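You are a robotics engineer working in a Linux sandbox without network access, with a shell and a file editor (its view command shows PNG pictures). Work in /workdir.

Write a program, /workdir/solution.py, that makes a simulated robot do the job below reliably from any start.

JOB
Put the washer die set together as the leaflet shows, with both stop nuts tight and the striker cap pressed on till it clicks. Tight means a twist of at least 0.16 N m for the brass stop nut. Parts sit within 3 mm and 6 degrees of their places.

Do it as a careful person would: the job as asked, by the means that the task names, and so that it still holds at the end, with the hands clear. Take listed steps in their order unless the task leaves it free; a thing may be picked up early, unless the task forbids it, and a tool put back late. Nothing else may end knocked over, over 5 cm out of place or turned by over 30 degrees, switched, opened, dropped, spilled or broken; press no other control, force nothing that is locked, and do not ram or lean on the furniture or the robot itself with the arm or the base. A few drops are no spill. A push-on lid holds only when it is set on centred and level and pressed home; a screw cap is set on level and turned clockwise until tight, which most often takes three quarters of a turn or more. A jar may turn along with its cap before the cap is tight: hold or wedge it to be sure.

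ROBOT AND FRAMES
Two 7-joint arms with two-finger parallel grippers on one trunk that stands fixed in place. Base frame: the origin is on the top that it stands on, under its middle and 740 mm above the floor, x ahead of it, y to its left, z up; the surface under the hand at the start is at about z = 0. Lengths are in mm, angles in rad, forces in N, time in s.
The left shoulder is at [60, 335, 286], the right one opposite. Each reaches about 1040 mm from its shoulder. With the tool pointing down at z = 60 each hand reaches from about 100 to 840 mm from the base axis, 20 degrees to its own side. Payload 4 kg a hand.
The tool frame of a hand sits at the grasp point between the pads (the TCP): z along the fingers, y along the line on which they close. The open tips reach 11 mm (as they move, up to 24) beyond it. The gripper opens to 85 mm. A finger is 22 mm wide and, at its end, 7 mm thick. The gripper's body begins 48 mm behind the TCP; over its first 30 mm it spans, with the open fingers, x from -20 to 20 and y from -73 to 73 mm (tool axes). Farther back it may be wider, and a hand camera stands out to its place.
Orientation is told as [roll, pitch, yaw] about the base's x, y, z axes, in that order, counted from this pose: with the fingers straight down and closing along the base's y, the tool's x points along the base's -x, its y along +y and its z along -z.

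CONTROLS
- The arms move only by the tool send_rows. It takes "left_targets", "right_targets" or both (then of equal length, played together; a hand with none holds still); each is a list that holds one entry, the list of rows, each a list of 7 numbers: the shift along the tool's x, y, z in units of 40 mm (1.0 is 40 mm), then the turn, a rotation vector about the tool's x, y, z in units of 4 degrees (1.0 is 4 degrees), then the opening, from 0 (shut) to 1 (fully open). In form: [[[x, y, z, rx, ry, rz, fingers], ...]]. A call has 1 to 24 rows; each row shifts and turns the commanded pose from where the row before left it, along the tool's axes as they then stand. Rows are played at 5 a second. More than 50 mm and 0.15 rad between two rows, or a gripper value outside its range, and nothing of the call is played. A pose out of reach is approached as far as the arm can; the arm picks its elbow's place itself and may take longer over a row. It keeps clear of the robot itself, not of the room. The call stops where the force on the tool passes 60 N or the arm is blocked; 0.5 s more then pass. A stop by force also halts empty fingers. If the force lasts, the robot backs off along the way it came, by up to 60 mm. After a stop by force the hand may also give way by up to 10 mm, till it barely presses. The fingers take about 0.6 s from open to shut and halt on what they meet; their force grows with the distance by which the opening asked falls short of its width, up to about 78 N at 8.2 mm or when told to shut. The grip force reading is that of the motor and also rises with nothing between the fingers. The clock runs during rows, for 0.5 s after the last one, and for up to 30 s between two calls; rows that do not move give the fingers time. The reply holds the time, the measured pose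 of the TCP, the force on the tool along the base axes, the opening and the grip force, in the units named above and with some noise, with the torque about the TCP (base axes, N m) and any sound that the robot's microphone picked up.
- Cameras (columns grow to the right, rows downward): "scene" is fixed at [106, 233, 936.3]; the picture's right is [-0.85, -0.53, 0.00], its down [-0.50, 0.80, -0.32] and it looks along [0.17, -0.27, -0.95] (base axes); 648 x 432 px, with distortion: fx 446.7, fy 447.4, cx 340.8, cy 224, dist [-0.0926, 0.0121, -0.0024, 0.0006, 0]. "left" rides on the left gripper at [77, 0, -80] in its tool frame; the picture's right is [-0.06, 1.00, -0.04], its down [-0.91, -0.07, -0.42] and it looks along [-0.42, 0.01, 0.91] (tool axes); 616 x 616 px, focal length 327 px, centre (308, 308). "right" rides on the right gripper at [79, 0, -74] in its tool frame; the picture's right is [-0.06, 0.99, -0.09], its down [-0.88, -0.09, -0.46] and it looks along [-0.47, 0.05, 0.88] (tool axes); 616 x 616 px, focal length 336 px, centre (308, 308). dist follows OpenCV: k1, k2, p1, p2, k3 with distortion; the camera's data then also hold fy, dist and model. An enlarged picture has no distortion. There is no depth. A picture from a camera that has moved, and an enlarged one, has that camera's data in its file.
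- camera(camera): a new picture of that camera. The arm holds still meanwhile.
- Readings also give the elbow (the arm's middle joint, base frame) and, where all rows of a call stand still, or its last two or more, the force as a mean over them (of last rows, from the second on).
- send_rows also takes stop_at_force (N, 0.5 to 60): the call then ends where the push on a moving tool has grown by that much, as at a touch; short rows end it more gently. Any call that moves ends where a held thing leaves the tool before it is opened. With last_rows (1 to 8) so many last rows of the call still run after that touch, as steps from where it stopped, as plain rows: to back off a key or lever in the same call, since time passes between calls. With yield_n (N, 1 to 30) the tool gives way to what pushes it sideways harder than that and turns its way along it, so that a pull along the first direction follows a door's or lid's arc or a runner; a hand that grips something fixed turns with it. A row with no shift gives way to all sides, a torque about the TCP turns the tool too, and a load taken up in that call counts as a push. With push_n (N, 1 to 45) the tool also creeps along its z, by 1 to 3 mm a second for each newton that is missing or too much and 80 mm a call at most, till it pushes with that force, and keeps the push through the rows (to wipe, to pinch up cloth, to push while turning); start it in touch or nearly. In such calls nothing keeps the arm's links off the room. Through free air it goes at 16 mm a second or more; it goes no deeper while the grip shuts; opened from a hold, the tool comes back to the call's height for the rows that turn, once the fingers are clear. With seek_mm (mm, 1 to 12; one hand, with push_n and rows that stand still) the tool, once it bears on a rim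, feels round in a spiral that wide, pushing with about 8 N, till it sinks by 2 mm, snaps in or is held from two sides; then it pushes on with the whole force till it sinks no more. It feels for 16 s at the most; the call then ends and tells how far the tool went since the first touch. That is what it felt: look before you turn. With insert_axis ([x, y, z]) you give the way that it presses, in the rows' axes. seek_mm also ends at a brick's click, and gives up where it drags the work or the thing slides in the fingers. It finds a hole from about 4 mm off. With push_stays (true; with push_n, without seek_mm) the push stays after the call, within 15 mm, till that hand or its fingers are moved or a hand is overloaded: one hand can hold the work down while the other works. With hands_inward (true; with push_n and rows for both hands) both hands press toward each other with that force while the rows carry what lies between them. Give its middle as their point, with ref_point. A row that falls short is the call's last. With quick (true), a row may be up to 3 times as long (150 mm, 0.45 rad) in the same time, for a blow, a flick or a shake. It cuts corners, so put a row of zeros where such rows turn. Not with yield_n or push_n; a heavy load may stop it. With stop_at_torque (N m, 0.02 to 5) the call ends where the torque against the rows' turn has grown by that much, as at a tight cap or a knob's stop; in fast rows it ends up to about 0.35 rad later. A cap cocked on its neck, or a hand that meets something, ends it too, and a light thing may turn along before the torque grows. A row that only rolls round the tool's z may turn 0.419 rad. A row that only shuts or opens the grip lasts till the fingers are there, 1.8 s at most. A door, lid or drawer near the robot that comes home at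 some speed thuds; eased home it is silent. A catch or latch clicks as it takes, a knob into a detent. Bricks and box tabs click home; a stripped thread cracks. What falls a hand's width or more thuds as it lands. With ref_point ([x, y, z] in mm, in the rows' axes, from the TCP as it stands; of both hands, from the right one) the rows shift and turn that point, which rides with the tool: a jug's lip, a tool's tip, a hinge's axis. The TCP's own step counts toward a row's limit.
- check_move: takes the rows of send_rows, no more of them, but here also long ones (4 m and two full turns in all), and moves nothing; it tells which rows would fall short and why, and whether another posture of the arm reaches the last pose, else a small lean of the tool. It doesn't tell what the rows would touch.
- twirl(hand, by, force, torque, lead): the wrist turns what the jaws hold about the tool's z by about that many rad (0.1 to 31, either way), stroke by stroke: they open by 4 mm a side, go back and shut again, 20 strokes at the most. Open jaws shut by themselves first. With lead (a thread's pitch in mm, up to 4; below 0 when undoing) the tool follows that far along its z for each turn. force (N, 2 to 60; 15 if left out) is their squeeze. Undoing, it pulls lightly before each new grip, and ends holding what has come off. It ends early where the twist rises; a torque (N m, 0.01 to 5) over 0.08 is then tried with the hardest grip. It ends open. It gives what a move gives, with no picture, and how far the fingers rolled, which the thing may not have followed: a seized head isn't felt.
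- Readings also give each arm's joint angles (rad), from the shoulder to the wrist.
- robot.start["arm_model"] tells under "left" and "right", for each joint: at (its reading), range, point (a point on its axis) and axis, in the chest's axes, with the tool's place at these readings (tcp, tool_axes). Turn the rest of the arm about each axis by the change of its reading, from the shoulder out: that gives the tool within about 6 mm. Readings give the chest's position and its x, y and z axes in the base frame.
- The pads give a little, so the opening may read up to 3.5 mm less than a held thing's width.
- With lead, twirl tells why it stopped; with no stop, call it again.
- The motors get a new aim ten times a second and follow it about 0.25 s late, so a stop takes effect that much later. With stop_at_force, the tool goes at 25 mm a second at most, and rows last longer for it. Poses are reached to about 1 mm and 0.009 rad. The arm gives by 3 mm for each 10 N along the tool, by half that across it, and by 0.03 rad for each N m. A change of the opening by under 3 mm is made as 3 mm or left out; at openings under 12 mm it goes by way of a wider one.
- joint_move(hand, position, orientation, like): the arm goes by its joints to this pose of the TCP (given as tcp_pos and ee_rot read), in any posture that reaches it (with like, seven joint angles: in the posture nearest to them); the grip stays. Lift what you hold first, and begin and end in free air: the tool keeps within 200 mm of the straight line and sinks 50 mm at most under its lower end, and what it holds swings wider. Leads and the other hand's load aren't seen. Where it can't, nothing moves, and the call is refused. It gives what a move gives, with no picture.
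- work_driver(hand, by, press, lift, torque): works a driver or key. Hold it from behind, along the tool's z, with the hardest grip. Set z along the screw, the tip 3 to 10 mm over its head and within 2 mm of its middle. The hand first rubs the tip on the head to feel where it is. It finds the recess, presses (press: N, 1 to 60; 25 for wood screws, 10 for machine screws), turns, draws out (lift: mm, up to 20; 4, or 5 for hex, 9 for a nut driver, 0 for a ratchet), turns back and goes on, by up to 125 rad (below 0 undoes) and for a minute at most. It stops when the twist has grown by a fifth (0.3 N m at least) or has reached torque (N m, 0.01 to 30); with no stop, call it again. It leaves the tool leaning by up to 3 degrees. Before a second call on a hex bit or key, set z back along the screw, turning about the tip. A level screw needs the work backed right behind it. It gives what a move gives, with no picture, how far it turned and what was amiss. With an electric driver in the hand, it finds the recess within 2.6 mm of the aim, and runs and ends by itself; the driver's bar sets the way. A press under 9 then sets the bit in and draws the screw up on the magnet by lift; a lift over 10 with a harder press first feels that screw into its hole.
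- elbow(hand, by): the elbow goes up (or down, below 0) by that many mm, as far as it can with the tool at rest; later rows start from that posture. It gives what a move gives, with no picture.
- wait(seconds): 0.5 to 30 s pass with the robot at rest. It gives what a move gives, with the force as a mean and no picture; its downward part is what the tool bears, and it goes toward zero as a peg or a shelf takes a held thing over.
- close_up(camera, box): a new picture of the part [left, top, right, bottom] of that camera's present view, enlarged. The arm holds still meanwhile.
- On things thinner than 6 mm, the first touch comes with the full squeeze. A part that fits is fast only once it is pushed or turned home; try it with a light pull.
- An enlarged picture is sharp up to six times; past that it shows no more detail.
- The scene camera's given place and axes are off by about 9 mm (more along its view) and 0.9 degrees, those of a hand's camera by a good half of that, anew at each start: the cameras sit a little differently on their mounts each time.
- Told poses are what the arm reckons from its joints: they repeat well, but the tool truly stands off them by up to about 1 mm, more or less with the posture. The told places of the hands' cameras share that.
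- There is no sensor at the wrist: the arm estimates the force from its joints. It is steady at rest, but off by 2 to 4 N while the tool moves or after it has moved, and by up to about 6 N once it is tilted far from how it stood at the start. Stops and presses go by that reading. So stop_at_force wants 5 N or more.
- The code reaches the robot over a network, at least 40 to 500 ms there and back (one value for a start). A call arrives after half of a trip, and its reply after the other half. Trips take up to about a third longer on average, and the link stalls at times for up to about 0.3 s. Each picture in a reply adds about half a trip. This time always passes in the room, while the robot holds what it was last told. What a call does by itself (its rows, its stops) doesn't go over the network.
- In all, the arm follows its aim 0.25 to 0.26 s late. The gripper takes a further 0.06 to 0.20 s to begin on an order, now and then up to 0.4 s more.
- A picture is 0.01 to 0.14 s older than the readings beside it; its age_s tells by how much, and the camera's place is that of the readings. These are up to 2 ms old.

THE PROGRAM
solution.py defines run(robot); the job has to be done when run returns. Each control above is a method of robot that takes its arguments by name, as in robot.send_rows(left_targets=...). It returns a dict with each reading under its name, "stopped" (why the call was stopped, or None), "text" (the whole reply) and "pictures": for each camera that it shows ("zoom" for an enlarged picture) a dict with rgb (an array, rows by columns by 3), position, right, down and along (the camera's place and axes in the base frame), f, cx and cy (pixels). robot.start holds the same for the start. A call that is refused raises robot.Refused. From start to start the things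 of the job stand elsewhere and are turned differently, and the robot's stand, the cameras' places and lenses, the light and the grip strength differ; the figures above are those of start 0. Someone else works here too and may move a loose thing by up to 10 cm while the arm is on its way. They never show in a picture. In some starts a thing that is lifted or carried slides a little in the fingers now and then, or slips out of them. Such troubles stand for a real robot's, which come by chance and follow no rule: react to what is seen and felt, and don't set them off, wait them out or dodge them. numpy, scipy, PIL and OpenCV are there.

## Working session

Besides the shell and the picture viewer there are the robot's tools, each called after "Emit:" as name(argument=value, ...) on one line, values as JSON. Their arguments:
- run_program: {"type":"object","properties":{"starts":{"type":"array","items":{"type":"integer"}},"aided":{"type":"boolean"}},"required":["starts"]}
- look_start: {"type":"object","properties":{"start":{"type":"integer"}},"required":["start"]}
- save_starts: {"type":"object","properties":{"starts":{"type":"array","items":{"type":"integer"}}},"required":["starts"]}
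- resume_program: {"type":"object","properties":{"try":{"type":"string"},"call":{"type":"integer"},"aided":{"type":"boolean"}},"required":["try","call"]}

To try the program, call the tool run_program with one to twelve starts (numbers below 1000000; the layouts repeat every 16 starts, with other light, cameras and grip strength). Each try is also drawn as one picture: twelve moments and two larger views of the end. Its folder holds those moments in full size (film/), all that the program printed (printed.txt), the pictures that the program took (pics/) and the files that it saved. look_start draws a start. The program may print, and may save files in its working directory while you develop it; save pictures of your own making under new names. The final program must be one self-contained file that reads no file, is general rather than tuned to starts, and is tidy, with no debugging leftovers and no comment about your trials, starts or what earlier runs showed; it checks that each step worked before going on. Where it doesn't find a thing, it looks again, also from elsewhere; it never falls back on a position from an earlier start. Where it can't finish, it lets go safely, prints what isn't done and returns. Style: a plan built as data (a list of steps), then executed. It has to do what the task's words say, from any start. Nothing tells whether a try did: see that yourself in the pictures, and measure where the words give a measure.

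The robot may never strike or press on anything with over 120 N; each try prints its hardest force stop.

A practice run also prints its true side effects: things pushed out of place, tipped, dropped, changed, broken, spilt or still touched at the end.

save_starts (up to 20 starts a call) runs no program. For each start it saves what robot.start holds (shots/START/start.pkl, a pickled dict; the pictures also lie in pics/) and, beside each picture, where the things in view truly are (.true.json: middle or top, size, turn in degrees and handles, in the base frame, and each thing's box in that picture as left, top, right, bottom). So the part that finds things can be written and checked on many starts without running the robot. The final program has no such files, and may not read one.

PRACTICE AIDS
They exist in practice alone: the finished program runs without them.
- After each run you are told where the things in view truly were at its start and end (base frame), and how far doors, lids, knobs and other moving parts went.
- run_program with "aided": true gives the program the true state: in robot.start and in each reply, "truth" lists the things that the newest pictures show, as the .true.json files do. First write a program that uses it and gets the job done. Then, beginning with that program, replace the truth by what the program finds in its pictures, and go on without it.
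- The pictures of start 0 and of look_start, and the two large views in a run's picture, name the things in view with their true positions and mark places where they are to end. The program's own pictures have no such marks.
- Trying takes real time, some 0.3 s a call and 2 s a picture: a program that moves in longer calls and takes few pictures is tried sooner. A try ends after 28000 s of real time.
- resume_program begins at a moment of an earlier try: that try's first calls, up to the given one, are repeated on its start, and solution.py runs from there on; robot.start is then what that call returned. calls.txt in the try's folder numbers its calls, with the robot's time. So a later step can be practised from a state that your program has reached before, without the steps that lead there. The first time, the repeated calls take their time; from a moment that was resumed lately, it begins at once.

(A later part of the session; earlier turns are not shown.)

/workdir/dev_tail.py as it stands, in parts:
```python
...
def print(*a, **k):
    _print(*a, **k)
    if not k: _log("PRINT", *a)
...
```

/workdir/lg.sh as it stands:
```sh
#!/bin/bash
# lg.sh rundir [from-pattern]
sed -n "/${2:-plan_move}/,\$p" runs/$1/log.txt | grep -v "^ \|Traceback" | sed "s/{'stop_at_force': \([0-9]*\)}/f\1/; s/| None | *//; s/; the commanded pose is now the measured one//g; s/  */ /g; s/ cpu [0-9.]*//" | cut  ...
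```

Emit:
run_program(starts=[0,1,2,3,4,5,6,7,8,9,11,13])

```text
start 0: the program ran to its end; ended at 1084 s after 394 calls; force stops 0; side effects: none; picture: runs/010_start0/film.png
truly, at the start (base frame, mm): die shoe middle [355.0, -19.0, 70.0], turned -82.0 degrees; die ring middle [325.0, 127.0, 23.0], turned 66.0 degrees; yellow stripper bridge middle [382.0, 217.0, 24.0], turned -18.0 degrees; blue die spring middle [204.0, 196.0, 42.0], turned 112.0 degrees; blue die spring middle [346.0, -191.0, 42.0], turned 12.0 degrees; punch plate middle [268.0, -12.0, 20.0], turned 99.0 degrees; blanking punch middle [215.0, 122.0, 48.0], turned 8.0 degrees; red striker cap middle [500.0, -78.0, 17.0], turned -87.0 degrees; brass stop nut middle [395.0, -254.0, 21.0], turned 47.0 degrees; brass stop nut middle [211.0, -223.0, 9.0], turned -69.0 degrees; washer die set leaflet middle [609.0, 11.0, 132.0], turned -85.0 degrees; washer die set kit board middle [346.0, -13.0, 18.0], turned -85.0 degrees
truly, at the end (base frame, mm): die shoe middle [355.0, -19.0, 70.0], turned -82.0 degrees; die ring middle [355.0, -19.0, 37.0], turned 87.0 degrees; yellow stripper bridge middle [355.0, -20.0, 48.0], turned 98.0 degrees; blue die spring middle [346.0, 40.0, 66.0], turned 122.0 degrees; blue die spring middle [364.0, -78.0, 66.0], turned 55.0 degrees; punch plate middle [268.0, -12.0, 20.0], turned 99.0 degrees; blanking punch middle [215.0, 122.0, 48.0], turned 8.0 degrees; red striker cap middle [500.0, -78.0, 17.0], turned -87.0 degrees; brass stop nut middle [395.0, -254.0, 21.0], turned 47.0 degrees; brass stop nut middle [211.0, -223.0, 9.0], turned -69.0 degrees; washer die set kit board middle [346.0, -13.0, 18.0], turned -85.0 degrees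; washer die set leaflet middle [609.0, 11.0, 132.0], turned -85.0 degrees
slide the punch plate on the posts: the fingers cannot get at the punch plate
slide the punch plate on the posts: the fingers cannot get at the punch plate
slide the punch plate on the posts: the fingers cannot get at the punch plate
slide the punch plate on the posts: the fingers cannot get at the punch plate
slide the punch plate on the posts: the fingers cannot get at the punch plate
slide the punch plate on the posts: the fingers cannot get at the punch plate
slide the punch plate on the posts: the fingers cannot get at the punch plate
slide the punch plate on the posts: the fingers cannot get at the punch plate
Not done: slide the punch plate on the posts; set the first stop nut on its stud; screw the first stop nut tight; set the second stop nut on its stud; screw the second stop nut tight; put the punch through the plate; set the striker cap on the punch; press the striker cap home

start 1: the program ran to its end; ended at 989 s after 299 calls; force stops 0; side effects: none; picture: runs/010_start1/film.png
truly, at the start (base frame, mm): die shoe middle [372.0, 47.0, 67.0], turned -92.0 degrees; die ring middle [421.0, 182.0, 20.0], turned -173.0 degrees; yellow stripper bridge middle [344.0, 262.0, 21.0], turned -2.0 degrees; blue die spring middle [280.0, 132.0, 39.0], turned -107.0 degrees; blue die spring middle [450.0, 4.0, 39.0], turned 86.0 degrees; punch plate middle [230.0, 5.0, 17.0], turned 101.0 degrees; blanking punch middle [265.0, 229.0, 45.0], turned -177.0 degrees; red striker cap middle [452.0, 57.0, 20.0], turned 162.0 degrees; brass stop nut middle [345.0, -205.0, 18.0], turned 149.0 degrees; brass stop nut middle [209.0, -199.0, 8.0], turned 30.0 degrees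; washer die set leaflet middle [592.0, 93.0, 129.0], turned -86.0 degrees; washer die set kit board middle [329.0, 50.0, 15.0], turned -85.0 degrees
truly, at the end (base frame, mm): die shoe middle [372.0, 46.0, 67.0], turned -92.0 degrees; die ring middle [372.0, 46.0, 34.0], turned 50.0 degrees; yellow stripper bridge middle [372.0, 46.0, 45.0], turned -92.0 degrees; blue die spring middle [374.0, 106.0, 63.0], turned -111.0 degrees; blue die spring middle [370.0, -14.0, 63.0], turned 26.0 degrees; punch plate middle [372.0, 46.0, 101.0], turned 88.0 degrees; blanking punch middle [372.0, 46.0, 89.0], turned -166.0 degrees; red striker cap middle [372.0, 46.0, 128.0], turned -37.0 degrees; brass stop nut middle [374.0, 106.0, 118.0], turned 94.0 degrees; brass stop nut middle [370.0, -14.0, 118.0], turned -144.0 degrees; washer die set kit board middle [329.0, 50.0, 15.0], turned -85.0 degrees; washer die set leaflet middle [592.0, 93.0, 129.0], turned -86.0 degrees
The die set is together.

start 2: the program ran to its end; ended at 1492 s after 427 calls; force stops 0; side effects: none; picture: runs/010_start2/film.png
truly, at the start (base frame, mm): die shoe middle [358.0, 24.0, 68.0], turned -83.0 degrees; die ring middle [414.0, 186.0, 21.0], turned 39.0 degrees; yellow stripper bridge middle [297.0, 203.0, 22.0], turned 97.0 degrees; blue die spring middle [213.0, -123.0, 40.0], turned 147.0 degrees; blue die spring middle [306.0, 284.0, 40.0], turned -85.0 degrees; punch plate middle [234.0, 37.0, 18.0], turned -107.0 degrees; blanking punch middle [470.0, -152.0, 46.0], turned -68.0 degrees; red striker cap middle [391.0, -208.0, 21.0], turned -85.0 degrees; brass stop nut middle [330.0, -237.0, 19.0], turned -160.0 degrees; brass stop nut middle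 [177.0, -222.0, 7.0], turned 159.0 degrees; washer die set leaflet middle [590.0, 43.0, 131.0], turned -84.0 degrees; washer die set kit board middle [323.0, 20.0, 16.0], turned -83.0 degrees
truly, at the end (base frame, mm): die shoe middle [359.0, 24.0, 68.0], turned -83.0 degrees; die ring middle [358.0, 23.0, 35.0], turned 167.0 degrees; yellow stripper bridge middle [359.0, 23.0, 46.0], turned 96.0 degrees; blue die spring middle [365.0, -35.0, 64.0], turned -174.0 degrees; blue die spring middle [352.0, 83.0, 64.0], turned -115.0 degrees; punch plate middle [359.0, 24.0, 102.0], turned -83.0 degrees; blanking punch middle [359.0, 24.0, 90.0], turned 110.0 degrees; red striker cap middle [359.0, 24.0, 129.0], turned -99.0 degrees; brass stop nut middle [352.0, 83.0, 120.0], turned -27.0 degrees; brass stop nut middle [366.0, -36.0, 120.0], turned 60.0 degrees; washer die set kit board middle [324.0, 20.0, 16.0], turned -83.0 degrees; washer die set leaflet middle [590.0, 43.0, 131.0], turned -84.0 degrees
lay the die ring in the shoe: the left hand fell short
slide the punch plate on the posts: the left hand was stopped: stopped in row 9 (left hand): the held thing left the tool; the commanded pose is now the measured one
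slide the punch plate on the posts: the left hand fell short
slide the punch plate on the posts: the left hand fell short
slide the punch plate on the posts: the left hand fell short
set the second stop nut on its stud: the left hand was stopped: stopped in row 19 (left hand): the held thing left the tool; the commanded pose is now the measured one
The die set is together.

start 3: the program ran to its end; ended at 1361 s after 405 calls; force stops 0; side effects: none; picture: runs/010_start3/film.png
truly, at the start (base frame, mm): die shoe middle [435.0, 71.0, 69.0], turned 86.0 degrees; die ring middle [439.0, 257.0, 22.0], turned 170.0 degrees; yellow stripper bridge middle [360.0, 284.0, 23.0], turned 73.0 degrees; blue die spring middle [221.0, 365.0, 29.0], turned 113.0 degrees; blue die spring middle [373.0, 351.0, 41.0], turned -150.0 degrees; punch plate middle [245.0, 187.0, 19.0], turned -66.0 degrees; blanking punch middle [428.0, -123.0, 47.0], turned -115.0 degrees; red striker cap middle [493.0, -102.0, 22.0], turned -110.0 degrees; brass stop nut middle [235.0, -91.0, 10.0], turned -179.0 degrees; brass stop nut middle [292.0, -220.0, 8.0], turned -15.0 degrees; washer die set leaflet middle [612.0, 208.0, 132.0], turned -83.0 degrees; washer die set kit board middle [360.0, 93.0, 17.0], turned -84.0 degrees
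truly, at the end (base frame, mm): die shoe middle [449.0, 67.0, 69.0], turned 35.0 degrees; yellow stripper bridge middle [449.0, 66.0, 47.0], turned -144.0 degrees; blue die spring middle [400.0, 31.0, 65.0], turned -45.0 degrees; punch plate middle [449.0, 67.0, 103.0], turned -145.0 degrees; blanking punch middle [428.0, -123.0, 47.0], turned -115.0 degrees; red striker cap middle [493.0, -102.0, 22.0], turned -110.0 degrees; brass stop nut middle [498.0, 101.0, 121.0], turned -122.0 degrees; brass stop nut middle [400.0, 32.0, 121.0], turned -175.0 degrees; washer die set kit board middle [360.0, 93.0, 17.0], turned -84.0 degrees; washer die set leaflet middle [618.0, 209.0, 132.0], turned -82.0 degrees
screw the second stop nut tight: the nut is not down and tight
screw the second stop nut tight: the stop nut is not to be seen in its seat
screw the second stop nut tight: the stop nut is not to be seen in its seat
screw the second stop nut tight: the nut is not down and tight
screw the second stop nut tight: the nut is not down and tight
screw the second stop nut tight: the nut is not down and tight
screw the second stop nut tight: the stop nut is not to be seen in its seat
screw the second stop nut tight: the nut is not down and tight
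Not done: screw the second stop nut tight; put the punch through the plate; set the striker cap on the punch; press the striker cap home

start 4: the program ran to its end; ended at 1169 s after 345 calls; force stops 0; side effects: none; picture: runs/010_start4/film.png
truly, at the start (base frame, mm): die shoe middle [404.0, 30.0, 68.0], turned -133.0 degrees; die ring middle [461.0, -162.0, 21.0], turned -153.0 degrees; yellow stripper bridge middle [322.0, 197.0, 22.0], turned -121.0 degrees; blue die spring middle [143.0, 242.0, 12.0], turned -80.0 degrees; blue die spring middle [174.0, 346.0, 12.0], turned -168.0 degrees; punch plate middle [266.0, 36.0, 18.0], turned 97.0 degrees; blanking punch middle [429.0, 159.0, 46.0], turned 48.0 degrees; red striker cap middle [397.0, 248.0, 21.0], turned -102.0 degrees; brass stop nut middle [337.0, -168.0, 19.0], turned 45.0 degrees; brass stop nut middle [266.0, -186.0, 19.0], turned 174.0 degrees; washer die set leaflet middle [608.0, 77.0, 130.0], turned -83.0 degrees; washer die set kit board middle [346.0, 46.0, 16.0], turned -83.0 degrees
truly, at the end (base frame, mm): die shoe middle [404.0, 30.0, 68.0], turned -132.0 degrees; die ring middle [404.0, 31.0, 35.0], turned 131.0 degrees; yellow stripper bridge middle [404.0, 30.0, 46.0], turned 48.0 degrees; blue die spring middle [444.0, 74.0, 64.0], turned 91.0 degrees; blue die spring middle [364.0, -14.0, 64.0], turned -136.0 degrees; punch plate middle [404.0, 30.0, 102.0], turned -132.0 degrees; blanking punch middle [404.0, 30.0, 90.0], turned 172.0 degrees; red striker cap middle [404.0, 30.0, 129.0], turned -109.0 degrees; brass stop nut middle [444.0, 74.0, 119.0], turned 131.0 degrees; brass stop nut middle [363.0, -14.0, 119.0], turned -126.0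 degrees; washer die set leaflet middle [608.0, 77.0, 130.0], turned -83.0 degrees; washer die set kit board middle [346.0, 46.0, 16.0], turned -83.0 degrees
slide the punch plate on the posts: the left hand was stopped: stopped in row 5 (left hand): the held thing left the tool; the commanded pose is now the measured one
set the second stop nut on its stud: the stop nut is not where it was
The die set is together.

start 5: the program ran to its end; ended at 1047 s after 261 calls; force stops 0; side effects: none; picture: runs/010_start5/film.png
truly, at the start (base frame, mm): die shoe middle [357.0, 14.0, 66.0], turned -113.0 degrees; die ring middle [424.0, 175.0, 19.0], turned 167.0 degrees; yellow stripper bridge middle [313.0, 200.0, 20.0], turned -36.0 degrees; blue die spring middle [258.0, 253.0, 38.0], turned 27.0 degrees; blue die spring middle [223.0, 164.0, 38.0], turned -72.0 degrees; punch plate middle [259.0, -137.0, 16.0], turned -72.0 degrees; blanking punch middle [466.0, -67.0, 44.0], turned -29.0 degrees; red striker cap middle [375.0, -183.0, 19.0], turned -46.0 degrees; brass stop nut middle [447.0, -231.0, 17.0], turned 48.0 degrees; brass stop nut middle [298.0, -276.0, 5.0], turned -96.0 degrees; washer die set leaflet middle [593.0, 92.0, 129.0], turned -85.0 degrees; washer die set kit board middle [349.0, 14.0, 14.0], turned -85.0 degrees
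truly, at the end (base frame, mm): die shoe middle [357.0, 14.0, 66.0], turned -113.0 degrees; die ring middle [357.0, 14.0, 33.0], turned -102.0 degrees; yellow stripper bridge middle [357.0, 14.0, 44.0], turned 67.0 degrees; blue die spring middle [333.0, -41.0, 62.0], turned 24.0 degrees; punch plate middle [357.0, 15.0, 100.0], turned -113.0 degrees; blanking punch middle [356.0, 15.0, 88.0], turned -14.0 degrees; red striker cap middle [356.0, 15.0, 127.0], turned 3.0 degrees; brass stop nut middle [380.0, 69.0, 118.0], turned 97.0 degrees; brass stop nut middle [333.0, -41.0, 118.0], turned -154.0 degrees; washer die set kit board middle [349.0, 14.0, 14.0], turned -85.0 degrees; washer die set leaflet middle [593.0, 92.0, 129.0], turned -85.0 degrees
The die set is together.

start 6: the program ran to its end; ended at 2183 s after 660 calls; force stops 0; side effects: none; picture: runs/010_start6/film.png
truly, at the start (base frame, mm): die shoe middle [361.0, 64.0, 65.0], turned -90.0 degrees; die ring middle [477.0, -98.0, 18.0], turned -46.0 degrees; yellow stripper bridge middle [368.0, 268.0, 19.0], turned -92.0 degrees; blue die spring middle [292.0, 172.0, 37.0], turned -98.0 degrees; blue die spring middle [145.0, 221.0, 10.0], turned 95.0 degrees; punch plate middle [222.0, 302.0, 13.0], turned -171.0 degrees; blanking punch middle [368.0, -105.0, 43.0], turned -144.0 degrees; red striker cap middle [418.0, 188.0, 18.0], turned -156.0 degrees; brass stop nut middle [260.0, -133.0, 16.0], turned 169.0 degrees; brass stop nut middle [219.0, -222.0, 6.0], turned -4.0 degrees; washer die set leaflet middle [599.0, 65.0, 128.0], turned -84.0 degrees; washer die set kit board middle [335.0, 38.0, 13.0], turned -84.0 degrees
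truly, at the end (base frame, mm): die shoe middle [362.0, 63.0, 65.0], turned -107.0 degrees; die ring middle [362.0, 63.0, 32.0], turned -114.0 degrees; yellow stripper bridge middle [362.0, 63.0, 43.0], turned -107.0 degrees; blue die spring middle [379.0, 121.0, 61.0], turned -143.0 degrees; blue die spring middle [345.0, 6.0, 61.0], turned 152.0 degrees; punch plate middle [362.0, 63.0, 99.0], turned 73.0 degrees; blanking punch middle [362.0, 63.0, 87.0], turned -9.0 degrees; red striker cap middle [362.0, 63.0, 126.0], turned 166.0 degrees; brass stop nut middle [379.0, 121.0, 116.0], turned -65.0 degrees; brass stop nut middle [345.0, 6.0, 116.0], turned -18.0 degrees; washer die set kit board middle [335.0, 37.0, 13.0], turned -84.0 degrees; washer die set leaflet middle [599.0, 65.0, 128.0], turned -84.0 degrees
slide the punch plate on the posts: the fingers cannot get at the punch plate
slide the punch plate on the posts: no punch plate was found
slide the punch plate on the posts: the right hand fell short
slide the punch plate on the posts: the left hand fell short
slide the punch plate on the posts: the right hand fell short
slide the punch plate on the posts: the left hand fell short
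slide the punch plate on the posts: the left hand fell short
screw the second stop nut tight: the stop nut is not to be seen in its seat
The die set is together.

start 7: the program ran to its end; ended at 1078 s after 297 calls; force stops 0; side effects: none; picture: runs/010_start7/film.png
truly, at the start (base frame, mm): die shoe middle [378.0, 58.0, 67.0], turned -94.0 degrees; die ring middle [425.0, 212.0, 20.0], turned 121.0 degrees; yellow stripper bridge middle [316.0, 213.0, 21.0], turned 72.0 degrees; blue die spring middle [313.0, 302.0, 39.0], turned -150.0 degrees; blue die spring middle [374.0, -83.0, 39.0], turned -106.0 degrees; punch plate middle [240.0, 28.0, 17.0], turned -140.0 degrees; blanking punch middle [233.0, 183.0, 45.0], turned 167.0 degrees; red striker cap middle [410.0, -157.0, 20.0], turned -6.0 degrees; brass stop nut middle [231.0, 106.0, 18.0], turned -102.0 degrees; brass stop nut middle [226.0, -167.0, 9.0], turned -14.0 degrees; washer die set leaflet middle [596.0, 86.0, 129.0], turned -85.0 degrees; washer die set kit board middle [353.0, 51.0, 15.0], turned -85.0 degrees
truly, at the end (base frame, mm): die shoe middle [378.0, 58.0, 67.0], turned -94.0 degrees; die ring middle [378.0, 58.0, 34.0], turned 167.0 degrees; yellow stripper bridge middle [378.0, 58.0, 45.0], turned 86.0 degrees; blue die spring middle [382.0, 118.0, 63.0], turned -172.0 degrees; blue die spring middle [373.0, -2.0, 63.0], turned 4.0 degrees; punch plate middle [378.0, 58.0, 101.0], turned -94.0 degrees; blanking punch middle [378.0, 58.0, 89.0], turned -156.0 degrees; red striker cap middle [378.0, 58.0, 128.0], turned 152.0 degrees; brass stop nut middle [382.0, 118.0, 118.0], turned -80.0 degrees; brass stop nut middle [373.0, -2.0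, 118.0], turned -127.0 degrees; washer die set kit board middle [353.0, 51.0, 15.0], turned -85.0 degrees; washer die set leaflet middle [596.0, 86.0, 129.0], turned -85.0 degrees
The die set is together.

start 8: the program ran to its end; ended at 1071 s after 291 calls; force stops 0; side effects: none; picture: runs/010_start8/film.png
truly, at the start (base frame, mm): die shoe middle [425.0, 13.0, 63.0], turned 98.0 degrees; die ring middle [445.0, 151.0, 16.0], turned -47.0 degrees; yellow stripper bridge middle [368.0, 249.0, 17.0], turned 46.0 degrees; blue die spring middle [363.0, -143.0, 35.0], turned 47.0 degrees; blue die spring middle [234.0, 207.0, 35.0], turned -81.0 degrees; punch plate middle [249.0, 63.0, 13.0], turned 95.0 degrees; blanking punch middle [459.0, 238.0, 41.0], turned 5.0 degrees; red striker cap middle [426.0, -189.0, 16.0], turned 19.0 degrees; brass stop nut middle [417.0, -240.0, 14.0], turned -164.0 degrees; brass stop nut middle [271.0, -201.0, 14.0], turned -117.0 degrees; washer die set leaflet middle [607.0, 9.0, 125.0], turned -93.0 degrees; washer die set kit board middle [354.0, 23.0, 11.0], turned -90.0 degrees
truly, at the end (base frame, mm): die shoe middle [425.0, 13.0, 63.0], turned 98.0 degrees; die ring middle [425.0, 13.0, 30.0], turned -9.0 degrees; yellow stripper bridge middle [425.0, 13.0, 41.0], turned -82.0 degrees; blue die spring middle [416.0, 73.0, 59.0], turned -176.0 degrees; blue die spring middle [433.0, -46.0, 59.0], turned -38.0 degrees; punch plate middle [425.0, 14.0, 97.0], turned 98.0 degrees; blanking punch middle [425.0, 14.0, 85.0], turned 21.0 degrees; red striker cap middle [425.0, 14.0, 124.0], turned -178.0 degrees; brass stop nut middle [433.0, -46.0, 114.0], turned -1.0 degrees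; brass stop nut middle [416.0, 72.0, 114.0], turned -14.0 degrees; washer die set leaflet middle [607.0, 9.0, 125.0], turned -93.0 degrees; washer die set kit board middle [354.0, 23.0, 11.0], turned -90.0 degrees
slide the punch plate on the posts: the left hand was stopped: stopped in row 4 (left hand): the held thing left the tool; the commanded pose is now the measured one
The die set is together.

start 9: the program ran to its end; ended at 1925 s after 724 calls; force stops 0; side effects: none; picture: runs/010_start9/film.png
truly, at the start (base frame, mm): die shoe middle [364.0, -33.0, 60.0], turned -73.0 degrees; die ring middle [387.0, 151.0, 13.0], turned 56.0 degrees; yellow stripper bridge middle [312.0, 154.0, 14.0], turned 173.0 degrees; blue die spring middle [318.0, 301.0, 4.0], turned -3.0 degrees; blue die spring middle [419.0, -240.0, 32.0], turned 148.0 degrees; punch plate middle [212.0, -49.0, 10.0], turned -100.0 degrees; blanking punch middle [281.0, 95.0, 38.0], turned 39.0 degrees; red striker cap middle [334.0, -159.0, 13.0], turned -31.0 degrees; brass stop nut middle [206.0, -162.0, 11.0], turned -175.0 degrees; brass stop nut middle [219.0, -276.0, 11.0], turned -29.0 degrees; washer die set leaflet middle [573.0, -21.0, 123.0], turned -92.0 degrees; washer die set kit board middle [324.0, -22.0, 8.0], turned -91.0 degrees
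truly, at the end (base frame, mm): die shoe middle [364.0, -33.0, 60.0], turned -73.0 degrees; die ring middle [364.0, -33.0, 27.0], turned 78.0 degrees; yellow stripper bridge middle [364.0, -33.0, 38.0], turned 107.0 degrees; blue die spring middle [381.0, -90.0, 56.0], turned -180.0 degrees; blue die spring middle [346.0, 25.0, 56.0], turned 44.0 degrees; punch plate middle [364.0, -33.0, 94.0], turned -73.0 degrees; blanking punch middle [281.0, 95.0, 38.0], turned 39.0 degrees; red striker cap middle [334.0, -159.0, 13.0], turned -31.0 degrees; brass stop nut middle [221.0, -95.0, 17.0], turned -180.0 degrees; brass stop nut middle [219.0, -276.0, 11.0], turned -29.0 degrees; washer die set leaflet middle [573.0, -21.0, 123.0], turned -92.0 degrees; washer die set kit board middle [324.0, -22.0, 8.0], turned -91.0 degrees
lay the die ring in the shoe: the die ring is not where it was
set the stripper bridge on its dowels: the left hand was stopped: stopped in row 21 (left hand): the held thing left the tool; the commanded pose is now the measured one
slip the first spring on its post: the right hand was stopped: stopped in row 5 (right hand): the held thing left the tool; the commanded pose is now the measured one
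slip the first spring on its post: the fingers cannot get at the die spring
slip the first spring on its post: the fingers cannot get at the die spring
slip the first spring on its post: the fingers cannot get at the die spring
set the first stop nut on its stud: the right hand was stopped: stopped in row 4 (right hand): the held thing left the tool; the commanded pose is now the measured one
set the first stop nut on its stud: the left hand fell short
set the first stop nut on its stud: the left hand fell short
set the first stop nut on its stud: the stop nut is not where it was
set the first stop nut on its stud: the right hand fell short
set the first stop nut on its stud: the right hand fell short
set the first stop nut on its stud: the right hand fell short
set the first stop nut on its stud: the stop nut is not where it was
Not done: set the first stop nut on its stud; screw the first stop nut tight; set the second stop nut on its stud; screw the second stop nut tight; put the punch through the plate; set the striker cap on the punch; press the striker cap home

start 11: the program ran to its end; ended at 1713 s after 510 calls; force stops 0; side effects: none; picture: runs/010_start11/film.png
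truly, at the start (base frame, mm): die shoe middle [394.0, -65.0, 62.0], turned -93.0 degrees; die ring middle [440.0, -265.0, 15.0], turned -61.0 degrees; yellow stripper bridge middle [439.0, 125.0, 16.0], turned -169.0 degrees; blue die spring middle [384.0, 262.0, 6.0], turned 179.0 degrees; blue die spring middle [306.0, 105.0, 34.0], turned -29.0 degrees; punch plate middle [251.0, -68.0, 12.0], turned -131.0 degrees; blanking punch middle [520.0, -145.0, 7.0], turned 89.0 degrees; red striker cap middle [475.0, -39.0, 15.0], turned -99.0 degrees; brass stop nut middle [380.0, -299.0, 13.0], turned 2.0 degrees; brass stop nut middle [189.0, -272.0, 1.0], turned 18.0 degrees; washer die set leaflet middle [657.0, -73.0, 124.0], turned -93.0 degrees; washer die set kit board middle [359.0, -63.0, 10.0], turned -93.0 degrees
truly, at the end (base frame, mm): die shoe middle [393.0, -65.0, 62.0], turned -93.0 degrees; yellow stripper bridge middle [393.0, -65.0, 40.0], turned -93.0 degrees; blue die spring middle [396.0, -5.0, 58.0], turned -135.0 degrees; punch plate middle [393.0, -65.0, 96.0], turned 87.0 degrees; blanking punch middle [519.0, -144.0, 5.0], turned 87.0 degrees; red striker cap middle [475.0, -39.0, 15.0], turned -99.0 degrees; brass stop nut middle [396.0, -5.0, 113.0], turned 2.0 degrees; brass stop nut middle [389.0, -125.0, 113.0], turned 178.0 degrees; washer die set leaflet middle [657.0, -73.0, 124.0], turned -93.0 degrees; washer die set kit board middle [358.0, -63.0, 10.0], turned -93.0 degrees
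lay the die ring in the shoe: the right hand fell short
put the punch through the plate: no blanking punch was found
put the punch through the plate: the left hand fell short
put the punch through the plate: the left hand fell short
put the punch through the plate: the left hand fell short
put the punch through the plate: the left hand fell short
put the punch through the plate: the right hand fell short
put the punch through the plate: the right hand fell short
put the punch through the plate: the left hand fell short
Not done: put the punch through the plate; set the striker cap on the punch; press the striker cap home

start 13: the program ran to its end; ended at 871 s after 339 calls; force stops 0; side effects: none; picture: runs/010_start13/film.png
truly, at the start (base frame, mm): die shoe middle [359.0, -19.0, 64.0], turned 84.0 degrees; die ring middle [385.0, 103.0, 17.0], turned -114.0 degrees; yellow stripper bridge middle [276.0, 118.0, 18.0], turned 112.0 degrees; blue die spring middle [167.0, 132.0, 36.0], turned 163.0 degrees; blue die spring middle [109.0, 248.0, 9.0], turned -96.0 degrees; punch plate middle [170.0, -9.0, 14.0], turned -167.0 degrees; blanking punch middle [337.0, -209.0, 42.0], turned 53.0 degrees; red striker cap middle [284.0, -191.0, 17.0], turned 155.0 degrees; brass stop nut middle [177.0, -177.0, 15.0], turned 131.0 degrees; brass stop nut middle [184.0, -291.0, 7.0], turned -68.0 degrees; washer die set leaflet middle [538.0, -23.0, 127.0], turned -93.0 degrees; washer die set kit board middle [274.0, -8.0, 12.0], turned -93.0 degrees; narrow flattened carton middle [892.0, -531.0, 138.0], turned -93.0 degrees
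truly, at the end (base frame, mm): die shoe middle [359.0, -19.0, 64.0], turned 84.0 degrees; die ring middle [385.0, 103.0, 17.0], turned -114.0 degrees; yellow stripper bridge middle [276.0, 118.0, 18.0], turned 112.0 degrees; blue die spring middle [167.0, 132.0, 36.0], turned 163.0 degrees; blue die spring middle [109.0, 248.0, 9.0], turned -96.0 degrees; punch plate middle [170.0, -9.0, 14.0], turned -167.0 degrees; blanking punch middle [337.0, -209.0, 42.0], turned 53.0 degrees; red striker cap middle [284.0, -191.0, 17.0], turned 155.0 degrees; brass stop nut middle [177.0, -177.0, 15.0], turned 131.0 degrees; brass stop nut middle [184.0, -291.0, 7.0], turned -68.0 degrees; narrow flattened carton middle [892.0, -531.0, 138.0], turned -93.0 degrees; washer die set leaflet middle [538.0, -23.0, 127.0], turned -93.0 degrees
lay the die ring in the shoe: the right hand fell short
lay the die ring in the shoe: the right hand fell short
lay the die ring in the shoe: the right hand fell short
lay the die ring in the shoe: the right hand fell short
lay the die ring in the shoe: the right hand fell short
lay the die ring in the shoe: the right hand fell short
lay the die ring in the shoe: the right hand fell short
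lay the die ring in the shoe: the right hand fell short
Not done: lay the die ring in the shoe; set the stripper bridge on its dowels; slip the first spring on its post; slip the second spring on its post; slide the punch plate on the posts; set the first stop nut on its stud; screw the first stop nut tight; set the second stop nut on its stud; screw the second stop nut tight; put the punch through the plate; set the striker cap on the punch; press the striker cap home
```

```bash
cd /workdir && cp -r src tmp/src_010
for s in 3 6; do W=250 ./lg.sh 010_start$s "plan_move stop nut" | grep "twirl\|measure_in_seat\|PRINT" | sed "s/{'hand.*1.25}//; s/the twist at the wrist rose to the torque asked for/TQ/g" | head -19; echo; done; W=330 ./lg.sh 010_start1 "plan_move striker" | tail -12 | sed 's/the force on the tool changed.*got/F/'
```

```text
[170 434s] fit#41 measure_in_seat NUT q0.71 [439.4 130.2 128.7] t0.4 y-93.9 moved [0. 0.2 0. ]
[170 434s] measure_in_seat stop nut off [-0.2 -0. 7.5] t0.0
[173 504s] twirl left  pos [438.3 130.7 143.9] F [-0.7, 1.2, 1.3] gap 44.0 fingers rolled: 17.977 / strokes: 6
[175 566s] twirl left  pos [438.6 130. 142.9] F [-1.9, 0.1, 0.7] gap 44.0 fingers rolled: 12.915 / strokes: 5
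[177 616s] twirl left  pos [438.7 131. 140.1] F [-0.5, 1.0, 1.3] gap 44.0 | TQ | fingers rolled: 6.493 / strokes: 5
[180 619s] fit#42 measure_in_seat NUT q0.58 [439.9 129.8 122.4] t0.7 y-93.9 moved [ 0.5 -0.2 1.2]
[180 619s] measure_in_seat stop nut off [0.1 0.5 1.3] t0.0
[202 662s] fit#48 measure_in_seat NUT q0.70 [421.9 12.2 128. ] t0.0 y-98.3 moved [-0. -0. -0.7]
[202 662s] measure_in_seat stop nut off [ 0. -0. 6.8] t0.0
[205 731s] twirl right  pos [422.3 12.3 146.3] F [-0.6, -2.2, -0.8] gap 44.0 fingers rolled: 14.486 / strokes: 6
[207 792s] twirl right  pos [422.2 12.1 143.9] F [0.7, -1.0, 0.5] gap 44.0 fingers rolled: 12.566 / strokes: 5
[209 860s] twirl right  pos [422.2 14.1 140.9] F [0.9, -0.6, -0.7] gap 44.0 | TQ | fingers rolled: 10.542 / strokes: 6
[212 862s] fit#49 measure_in_seat NUT q0.39 [421.5 13.6 127.2] t0.8 y-98.3 moved [-0.5 1.4 6. ]
[212 862s] measure_in_seat stop nut off [-1.3 -0.7 6. ] t0.0
[212 862s] PRINT screw the second stop nut tight: the nut is not down and tight
[229 921s] twirl right  pos [417.7 15.3 141.3] F [1.0, -0.8, -0.5] gap 44.0 | TQ | fingers rolled: 0.035 / strokes: 2
[232 924s] fit#52 measure_in_seat NUT q0.24 [417.5 14.3 113.5] t0.2 y-104.5 moved [-0.1 0.9 -7.7]
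[232 924s] SETBACK in measure_in_seat the stop nut is not to be seen in its seat
[232 924s] PRINT screw the second stop nut tight: the stop nut is not to be seen in its seat

[516 1498s] fit#162 measure_in_seat NUT q0.59 [360.2 123.7 124.2] t0.1 y-89.9 moved [0. 0.3 0.4]
[516 1498s] measure_in_seat stop nut off [-0.3 0. 7.9] t0.0
[519 1567s] twirl right  pos [360.3 123.3 140.8] F [0.1, 1.5, -0.7] gap 44.0 fingers rolled: 14.835 / strokes: 6
[521 1628s] twirl right  pos [360.6 123.7 138.5] F [0.2, 0.1, -0.5] gap 44.0 fingers rolled: 12.566 / strokes: 5
[523 1696s] twirl right  pos [361.9 122.1 137.9] F [-0.5, 1.4, -0.2] gap 43.1 | TQ | fingers rolled: 10.105 / strokes: 6
[526 1699s] fit#163 measure_in_seat NUT q0.30 [360.9 122.7 114.2] t0.3 y-89.9 moved [ 0.8 -0.7 -2.2]
[526 1699s] measure_in_seat stop nut off [ 0.7 0.8 -2.1] t0.0
[548 1750s] fit#169 measure_in_seat NUT q0.73 [350.3 3.3 123.6] t0.2 y-96.0 moved [-0.1 -0.4 -0.2]
[548 1750s] measure_in_seat stop nut off [ 0.4 -0.1 7.3] t0.0
[551 1818s] twirl left  pos [350.3 3.9 141. ] F [1.4, -2.1, 0.8] gap 44.0 fingers rolled: 14.137 / strokes: 6
[553 1879s] twirl left  pos [350.1 3.9 137.5] F [1.0, -2.6, 1.0] gap 44.0 fingers rolled: 12.566 / strokes: 5
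[555 1947s] twirl left  pos [348.6 5. 135.3] F [1.5, -0.9, 0.2] gap 43.1 | TQ | fingers rolled: 11.118 / strokes: 6
[558 1950s] fit#170 measure_in_seat NUT q0.08 [350.4 3.6 116.2] t0.1 y-96.0 moved [ 0.1 -0.1 -0.1]
[558 1950s] SETBACK in measure_in_seat the stop nut is not to be seen in its seat
[558 1950s] PRINT screw the second stop nut tight: the stop nut is not to be seen in its seat
[574 2009s] twirl right  pos [347.2 5.6 135.3] F [-1.3, 0.1, 0.2] gap 44.0 | TQ | fingers rolled: 0.035 / strokes: 2
[577 2012s] fit#173 measure_in_seat NUT q0.56 [346.2 5.7 113.7] t1.3 y-103.3 moved [-0.8 0.7 -2.6]
[577 2012s] measure_in_seat stop nut off [-0.5 -0.9 -2.6] t0.0
[621 2108s] fit#183 measure_in_seat PUNCH q0.77 [361.7 63.2 86.3] t0.2 y-106.8 moved [0.1 0.1 2. ]

[282 964s] fit#70 follow_shoe GROUP q0.51 [372.5 46.7 8.2] t0.0 y-91.8 moved [ 0.1 0.3 -0. ]
[283 964s] fit#71 look_at CAP q0.86 [373. 45.6 164.1] t0.6 y-13.3 moved [ 1. -0.2 -0.1]
[285 968s] send_rows left f12 pos [372.2 46.3 146.1] F [-0.6, -2.0, 9.3] gap 38.8 
[285 968s] lower striker cap short 3.0 drift [ 1. -0. -0.3] t0.5 y-0.0
[289 972s] fit#72 measure_in_seat CAP q0.88 [372.7 46.1 129.4] t0.2 y-91.8 moved [ 0.2 -0.6 -1.8]
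[289 972s] measure_in_seat striker cap off [0.6 0.3 4.2] t0.0
[291 978s] send_rows left f7 pos [372. 46.9 163.6] F [0.3, -0.9, 0.6] gap 0.0 | stopped in row 18 (left hand): F | 
[292 981s] send_rows left {'push_n': 45} pos [372.1 46.9 162.3] F [-3.6, 9.4, 46.1] gap 0.0 heard: snap
[296 986s] fit#73 measure_in_seat CAP q0.87 [372.5 46.1 128.1] t0.2 y-91.8 moved [ 0.1 -0.6 2.9]
[296 986s] measure_in_seat striker cap off [0.6 0.1 2.9] t0.0
[299 989s] PRINT The die set is together.
[299 989s] end;
```

```bash
cd /workdir && cat > short.py <<'EOF'
import pickle,re,sys,numpy as np
np.set_printoptions(precision=2,suppress=True,linewidth=170)
for d in sys.argv[1:]:
    st,L=pickle.load(open(f'runs/{d}/rec.pkl','rb')); R=[l for l in L if not isinstance(l[2],dict)]; L2=[l for l in L if isinstance(l[2],dict)]
    ns=[(int(m[1]),m[2]) for m in re.finditer(r'\[(\d+) \d+s\] PRINT.*the (\w+) hand fell short',open(f'runs/{d}/log.txt').read())]
    print(d,len(R),'refused',set(r[2][:150] for r in R))
    for n,h in ns[:3]:
        for c,k,r in L2[n-6:n-2]:
            print('  ',n,c,len(k.get(h+'_targets',[[]])[0]),np.array(k.get('position',[])).astype(int),np.array(r.get(h+'_tcp_pos',[])).astype(int),np.array(r.get(h+'_joint angles',[])),r['text'][:60] if c=='check_move' else '') if c!='close_up' else 0
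        print()
EOF
python3 short.py 010_start{13,2,6,9} | head -62
```

```text
010_start13 8 refused {'it found no way there; nothing moved'}
   52 joint_move 0 [380 560 330] [ 379 -560  329] [-1.47  0.48 -1.31  1.53  0.46  1.49  2.39] 
   52 joint_move 0 [ 659 -383  300] [ 659 -383  299] [-0.18  0.98 -0.45  0.37  0.34  1.97  2.84] 
   52 send_rows 7 [] [ 668 -413  298] [-0.15  1.04 -0.07  0.19  0.03  2.06  2.97] 

   69 camera 0 [] [] [] 
   69 joint_move 0 [ 662 -277  300] [ 662 -278  300] [-0.01  0.98 -0.45  0.35  0.32  1.97  2.67] 
   69 send_rows 7 [] [ 675 -320  299] [-0.01  1.04 -0.08  0.18  0.03  2.06  2.82] 

   110 joint_move 0 [380 560 330] [ 380 -560  329] [-1.46  0.48 -1.3   1.52  0.46  1.49  2.4 ] 
   110 joint_move 0 [ 662 -291  300] [ 663 -290  300] [-0.04  0.99 -0.48  0.35  0.34  1.98  2.69] 
   110 send_rows 7 [] [ 675 -332  299] [-0.03  1.05 -0.07  0.17  0.02  2.06  2.84] 

010_start2 4 refused {'it found no way there; nothing moved'}
   44 joint_move 0 [ 300 -311  300] [380 559 329] [-1.47  0.47 -1.3   1.53  0.46  1.48  2.4 ] 
   44 joint_move 0 [ 380 -560  330] [380 559 329] [-1.47  0.47 -1.3   1.53  0.46  1.48  2.4 ] 
   44 send_rows 11 [] [667 401 301] [-0.2   1.05 -0.73  0.23  0.62  2.05  2.83] 

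   177 joint_move 0 [371 -80 380] [380 559 329] [-1.46  0.47 -1.28  1.52  0.45  1.49  2.42] 
   177 camera 0 [] [] [] 
   177 joint_move 0 [ 380 -560  330] [380 559 329] [-1.46  0.47 -1.28  1.52  0.45  1.49  2.42] 
   177 send_rows 11 [] [669 401 300] [-0.17  1.05 -0.5   0.2   0.41  2.05  2.88] 

   196 joint_move 0 [ 481 -298  300] [379 559 330] [-1.47  0.47 -1.3   1.53  0.46  1.49  2.4 ] 
   196 joint_move 0 [ 380 -560  330] [379 559 330] [-1.47  0.47 -1.3   1.53  0.46  1.49  2.4 ] 
   196 send_rows 11 [] [667 404 301] [-0.2   1.06 -0.8   0.21  0.69  2.06  2.83] 

010_start6 5 refused {'it found no way there; nothing moved'}
   248 joint_move 0 [ 308 -312  300] [ 308 -313  299] [-1.28  0.45 -1.75  1.88  0.33  1.46  2.27] 
   248 send_rows 14 [] [629 -74 299] [ 0.32  1.07 -0.76  0.18  0.59  2.04  2.34] 

   294 joint_move 0 [655 343 300] [656 343 299] [-0.13  0.94 -0.44  0.44  0.31  1.94  2.77] 
   294 send_rows 7 [] [671 393 299] [-0.12  1.03 -0.03  0.2  -0.    2.05  2.95] 

   348 joint_move 0 [ 457 -195  300] [ 457 -195  299] [-0.23  0.48 -0.79  1.42  0.23  1.48  2.29] 
   348 send_rows 10 [] [569  43 299] [ 0.54  1.08 -0.61  0.13  0.44  2.04  2.16] 

010_start9 5 refused {'it found no way there; nothing moved'}
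   479 joint_move 0 [ 306 -184  300] [380 560 330] [-1.47  0.46 -1.28  1.53  0.44  1.48  2.42] 
   479 joint_move 0 [ 380 -560  330] [380 560 330] [-1.47  0.46 -1.28  1.53  0.44  1.48  2.42] 
   479 send_rows 22 [] [ 223 -121  299] [-1.85 -0.83 -3.06  0.74  0.13  2.05  0.38] 

   506 joint_move 0 [ 311 -188  300] [379 559 329] [-1.46  0.47 -1.29  1.53  0.45  1.49  2.4 ] 
   506 joint_move 0 [ 380 -560  330] [379 559 329] [-1.46  0.47 -1.29  1.53  0.45  1.49  2.4 ] 
   506 send_rows 16 [] [655 153 302] [ 0.19  1.06 -0.73  0.19  0.58  2.04  2.44] 

   600 joint_move 0 [ 475 -217  300] [ 474 -218  300] [-0.25  0.5  -0.75  1.37  0.23  1.5   2.36] 
   600 send_rows 7 [] [ 651 -142  299] [ 0.23  1.07 -0.58  0.15  0.44  2.06  2.48] 
```

```bash
cd /workdir
f(){ grep -v "fit#\|send_rows\|twirl" runs/$1/log.txt | sed -n "/$2/,\$p" | grep "$3" | sed 's/ cpu.*//; s/  */ /g' | cut -c1-170 | head -$4; echo; }
f 010_start9 "spring.*left the tool" "spring merit\|sightings die spring" 7;  f 010_start9 "nut.*left the tool" "nut merit\|sightings stop nut" 12; f 010_start6 calibrate_hand "plate merit\|sightings punch plate" 9; f 010_start11 calibrate_hand "punch merit\|sightings blanking" 8; f 010_start2 "plate.*left the tool" "plate merit\|sightings punch plate" 4
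```

```text
[180 517s] sightings die spring ['0.66 [ 419 -239]', '0.42 [317 301]', '0.20 [319 329]', '0.14 [ 428 -252]']
[185 532s] inspect die spring merit 0.40 [318. 301.6 3.3] t89.9 y177.2 from [317.8 301.7 3.4]
[189 540s] inspect die spring merit 0.43 [317.9 301.4 3.3] t90.0 y177.2 from [319.4 329.5 2.8]
[194 550s] inspect die spring merit 0.72 [ 419.4 -239.4 32.2] t0.0 y101.4 from [ 428.2 -252.3 17.3]
[198 568s] inspect die spring merit 0.73 [ 419.4 -239.2 32.5] t0.0 y92.7 from [ 419.4 -239.4 32.2]
[210 610s] sightings die spring ['0.64 [ 419 -239]', '0.41 [317 301]', '0.25 [316 280]', '0.17 [ 433 -231]', '0.17 [ 438 -254]']
[214 620s] inspect die spring merit 0.68 [ 419.5 -239.3 32.5] t0.0 y84.7 from [ 419.5 -239.3 31.9]

[453 1271s] sightings stop nut ['0.67 [ 217 -275]', '0.42 [ 218 -203]', '0.12 [275 97]', '0.11 [328 53]', '0.09 [ 108 -265]']
[457 1287s] inspect stop nut merit 0.57 [ 219. -205.5 12. ] t180.0 y88.3 from [ 218.3 -203.8 8.9]
[475 1332s] inspect stop nut merit 0.50 [220.6 -94.6 17.1] t90.0 y2.6 from [216.6 -94.7 16. ]
[494 1382s] sightings stop nut ['0.70 [ 217 -275]', '0.23 [221 -98]', '0.14 [644 217]', '0.12 [ 631 -202]', '0.11 [638 162]']
[498 1391s] inspect stop nut merit 0.51 [ 218.3 -275.5 11.5] t0.0 y76.9 from [ 217.8 -275.8 12.6]
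[502 1401s] inspect stop nut merit 0.19 [224. -98.5 16.6] t73.5 y-85.8 from [221.8 -98.3 15.8]
[521 1446s] sightings stop nut ['0.62 [ 217 -276]', '0.25 [221 -98]', '0.15 [ 413 -118]', '0.13 [ 58 266]', '0.12 [282 102]']
[525 1454s] inspect stop nut merit 0.66 [ 218.2 -275.6 11.1] t0.0 y86.9 from [ 217.5 -276.1 11.8]
[529 1464s] inspect stop nut merit 0.20 [221.7 -97.4 12.3] t19.5 y-30.4 from [221.6 -98.3 13.9]
[533 1472s] inspect stop nut merit 0.00 None from [ 413.2 -118.7 15.2]
[538 1485s] inspect stop nut merit 0.16 [ 58.8 271. 16. ] t107.4 y-1.2 from [ 58.8 266.2 18.5]
[542 1494s] inspect stop nut merit 0.10 [277.5 81.2 16.5] t13.6 y-152.2 from [283. 102.1 15. ]

[47 148s] sightings punch plate ['0.36 [473 9]', '0.35 [470 34]', '0.31 [571 280]', '0.23 [503 -46]', '0.15 [556 278]']
[52 170s] inspect punch plate merit 0.23 [476.6 30. 17.9] t87.7 y95.9 from [473.1 9.8 31.3]
[56 181s] inspect punch plate merit 0.23 [473.6 57.7 16.4] t88.2 y95.9 from [470.6 34. 31.1]
[60 192s] inspect punch plate merit 0.38 [584.3 271.7 23.4] t79.9 y5.3 from [572. 280.3 34.6]
[65 211s] inspect punch plate merit 0.00 None from [503.8 -46.9 22.9]
[70 229s] inspect punch plate merit 0.14 [596.3 274.7 40.1] t77.2 y7.5 from [556.9 278.8 15.9]
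[184 504s] inspect punch plate merit 0.35 [593.3 272.6 28.3] t81.3 y5.1 from [584.3 271.7 23.4]
[195 534s] sightings punch plate ['0.32 [484 -70]', '0.32 [480 -26]', '0.15 [506 -84]', '0.15 [124 294]']
[199 554s] inspect punch plate merit 0.00 None from [484.2 -70. 28.1]

[42 131s] sightings blanking punch ['0.39 [ 515 -142]', '0.25 [ 550 -196]', '0.24 [ 644 -304]', '0.21 [385 252]', '0.20 [561 25]']
[47 166s] inspect blanking punch merit 0.24 [ 534.9 -144.8 4.8] t90.2 y88.5 from [ 515.6 -142.5 17.1]
[51 174s] inspect blanking punch merit 0.21 [ 532.5 -151.7 25. ] t85.9 y86.4 from [ 550.6 -196.8 25.6]
[66 210s] sightings blanking punch ['0.24 [ 536 -149]', '0.24 [ 552 -197]', '0.22 [ 116 -305]', '0.20 [383 312]', '0.18 [ 372 -272]']
[70 239s] inspect blanking punch merit 0.24 [ 535.4 -144.8 5.5] t90.2 y88.6 from [ 536.8 -149.6 2.4]
[74 247s] inspect blanking punch merit 0.22 [ 532.6 -151.4 23.5] t84.9 y88.6 from [ 552.4 -197.4 22.9]
[78 259s] inspect blanking punch merit 0.00 None from [ 116.6 -305.8 29.8]
[83 271s] inspect blanking punch merit 0.00 None from [383. 312.3 2.3]

[242 680s] sightings punch plate ['0.69 [261 23]', '0.38 [577 265]', '0.34 [474 -66]', '0.21 [496 -18]', '0.21 [464 118]']
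[247 702s] inspect punch plate merit 0.70 [262.6 23.6 17.6] t0.0 y-89.3 from [261.8 23.9 18.2]
[257 740s] inspect punch plate merit 0.68 [262.5 23.5 17.9] t0.0 y-89.3 from [262.6 23.6 17.6]
```

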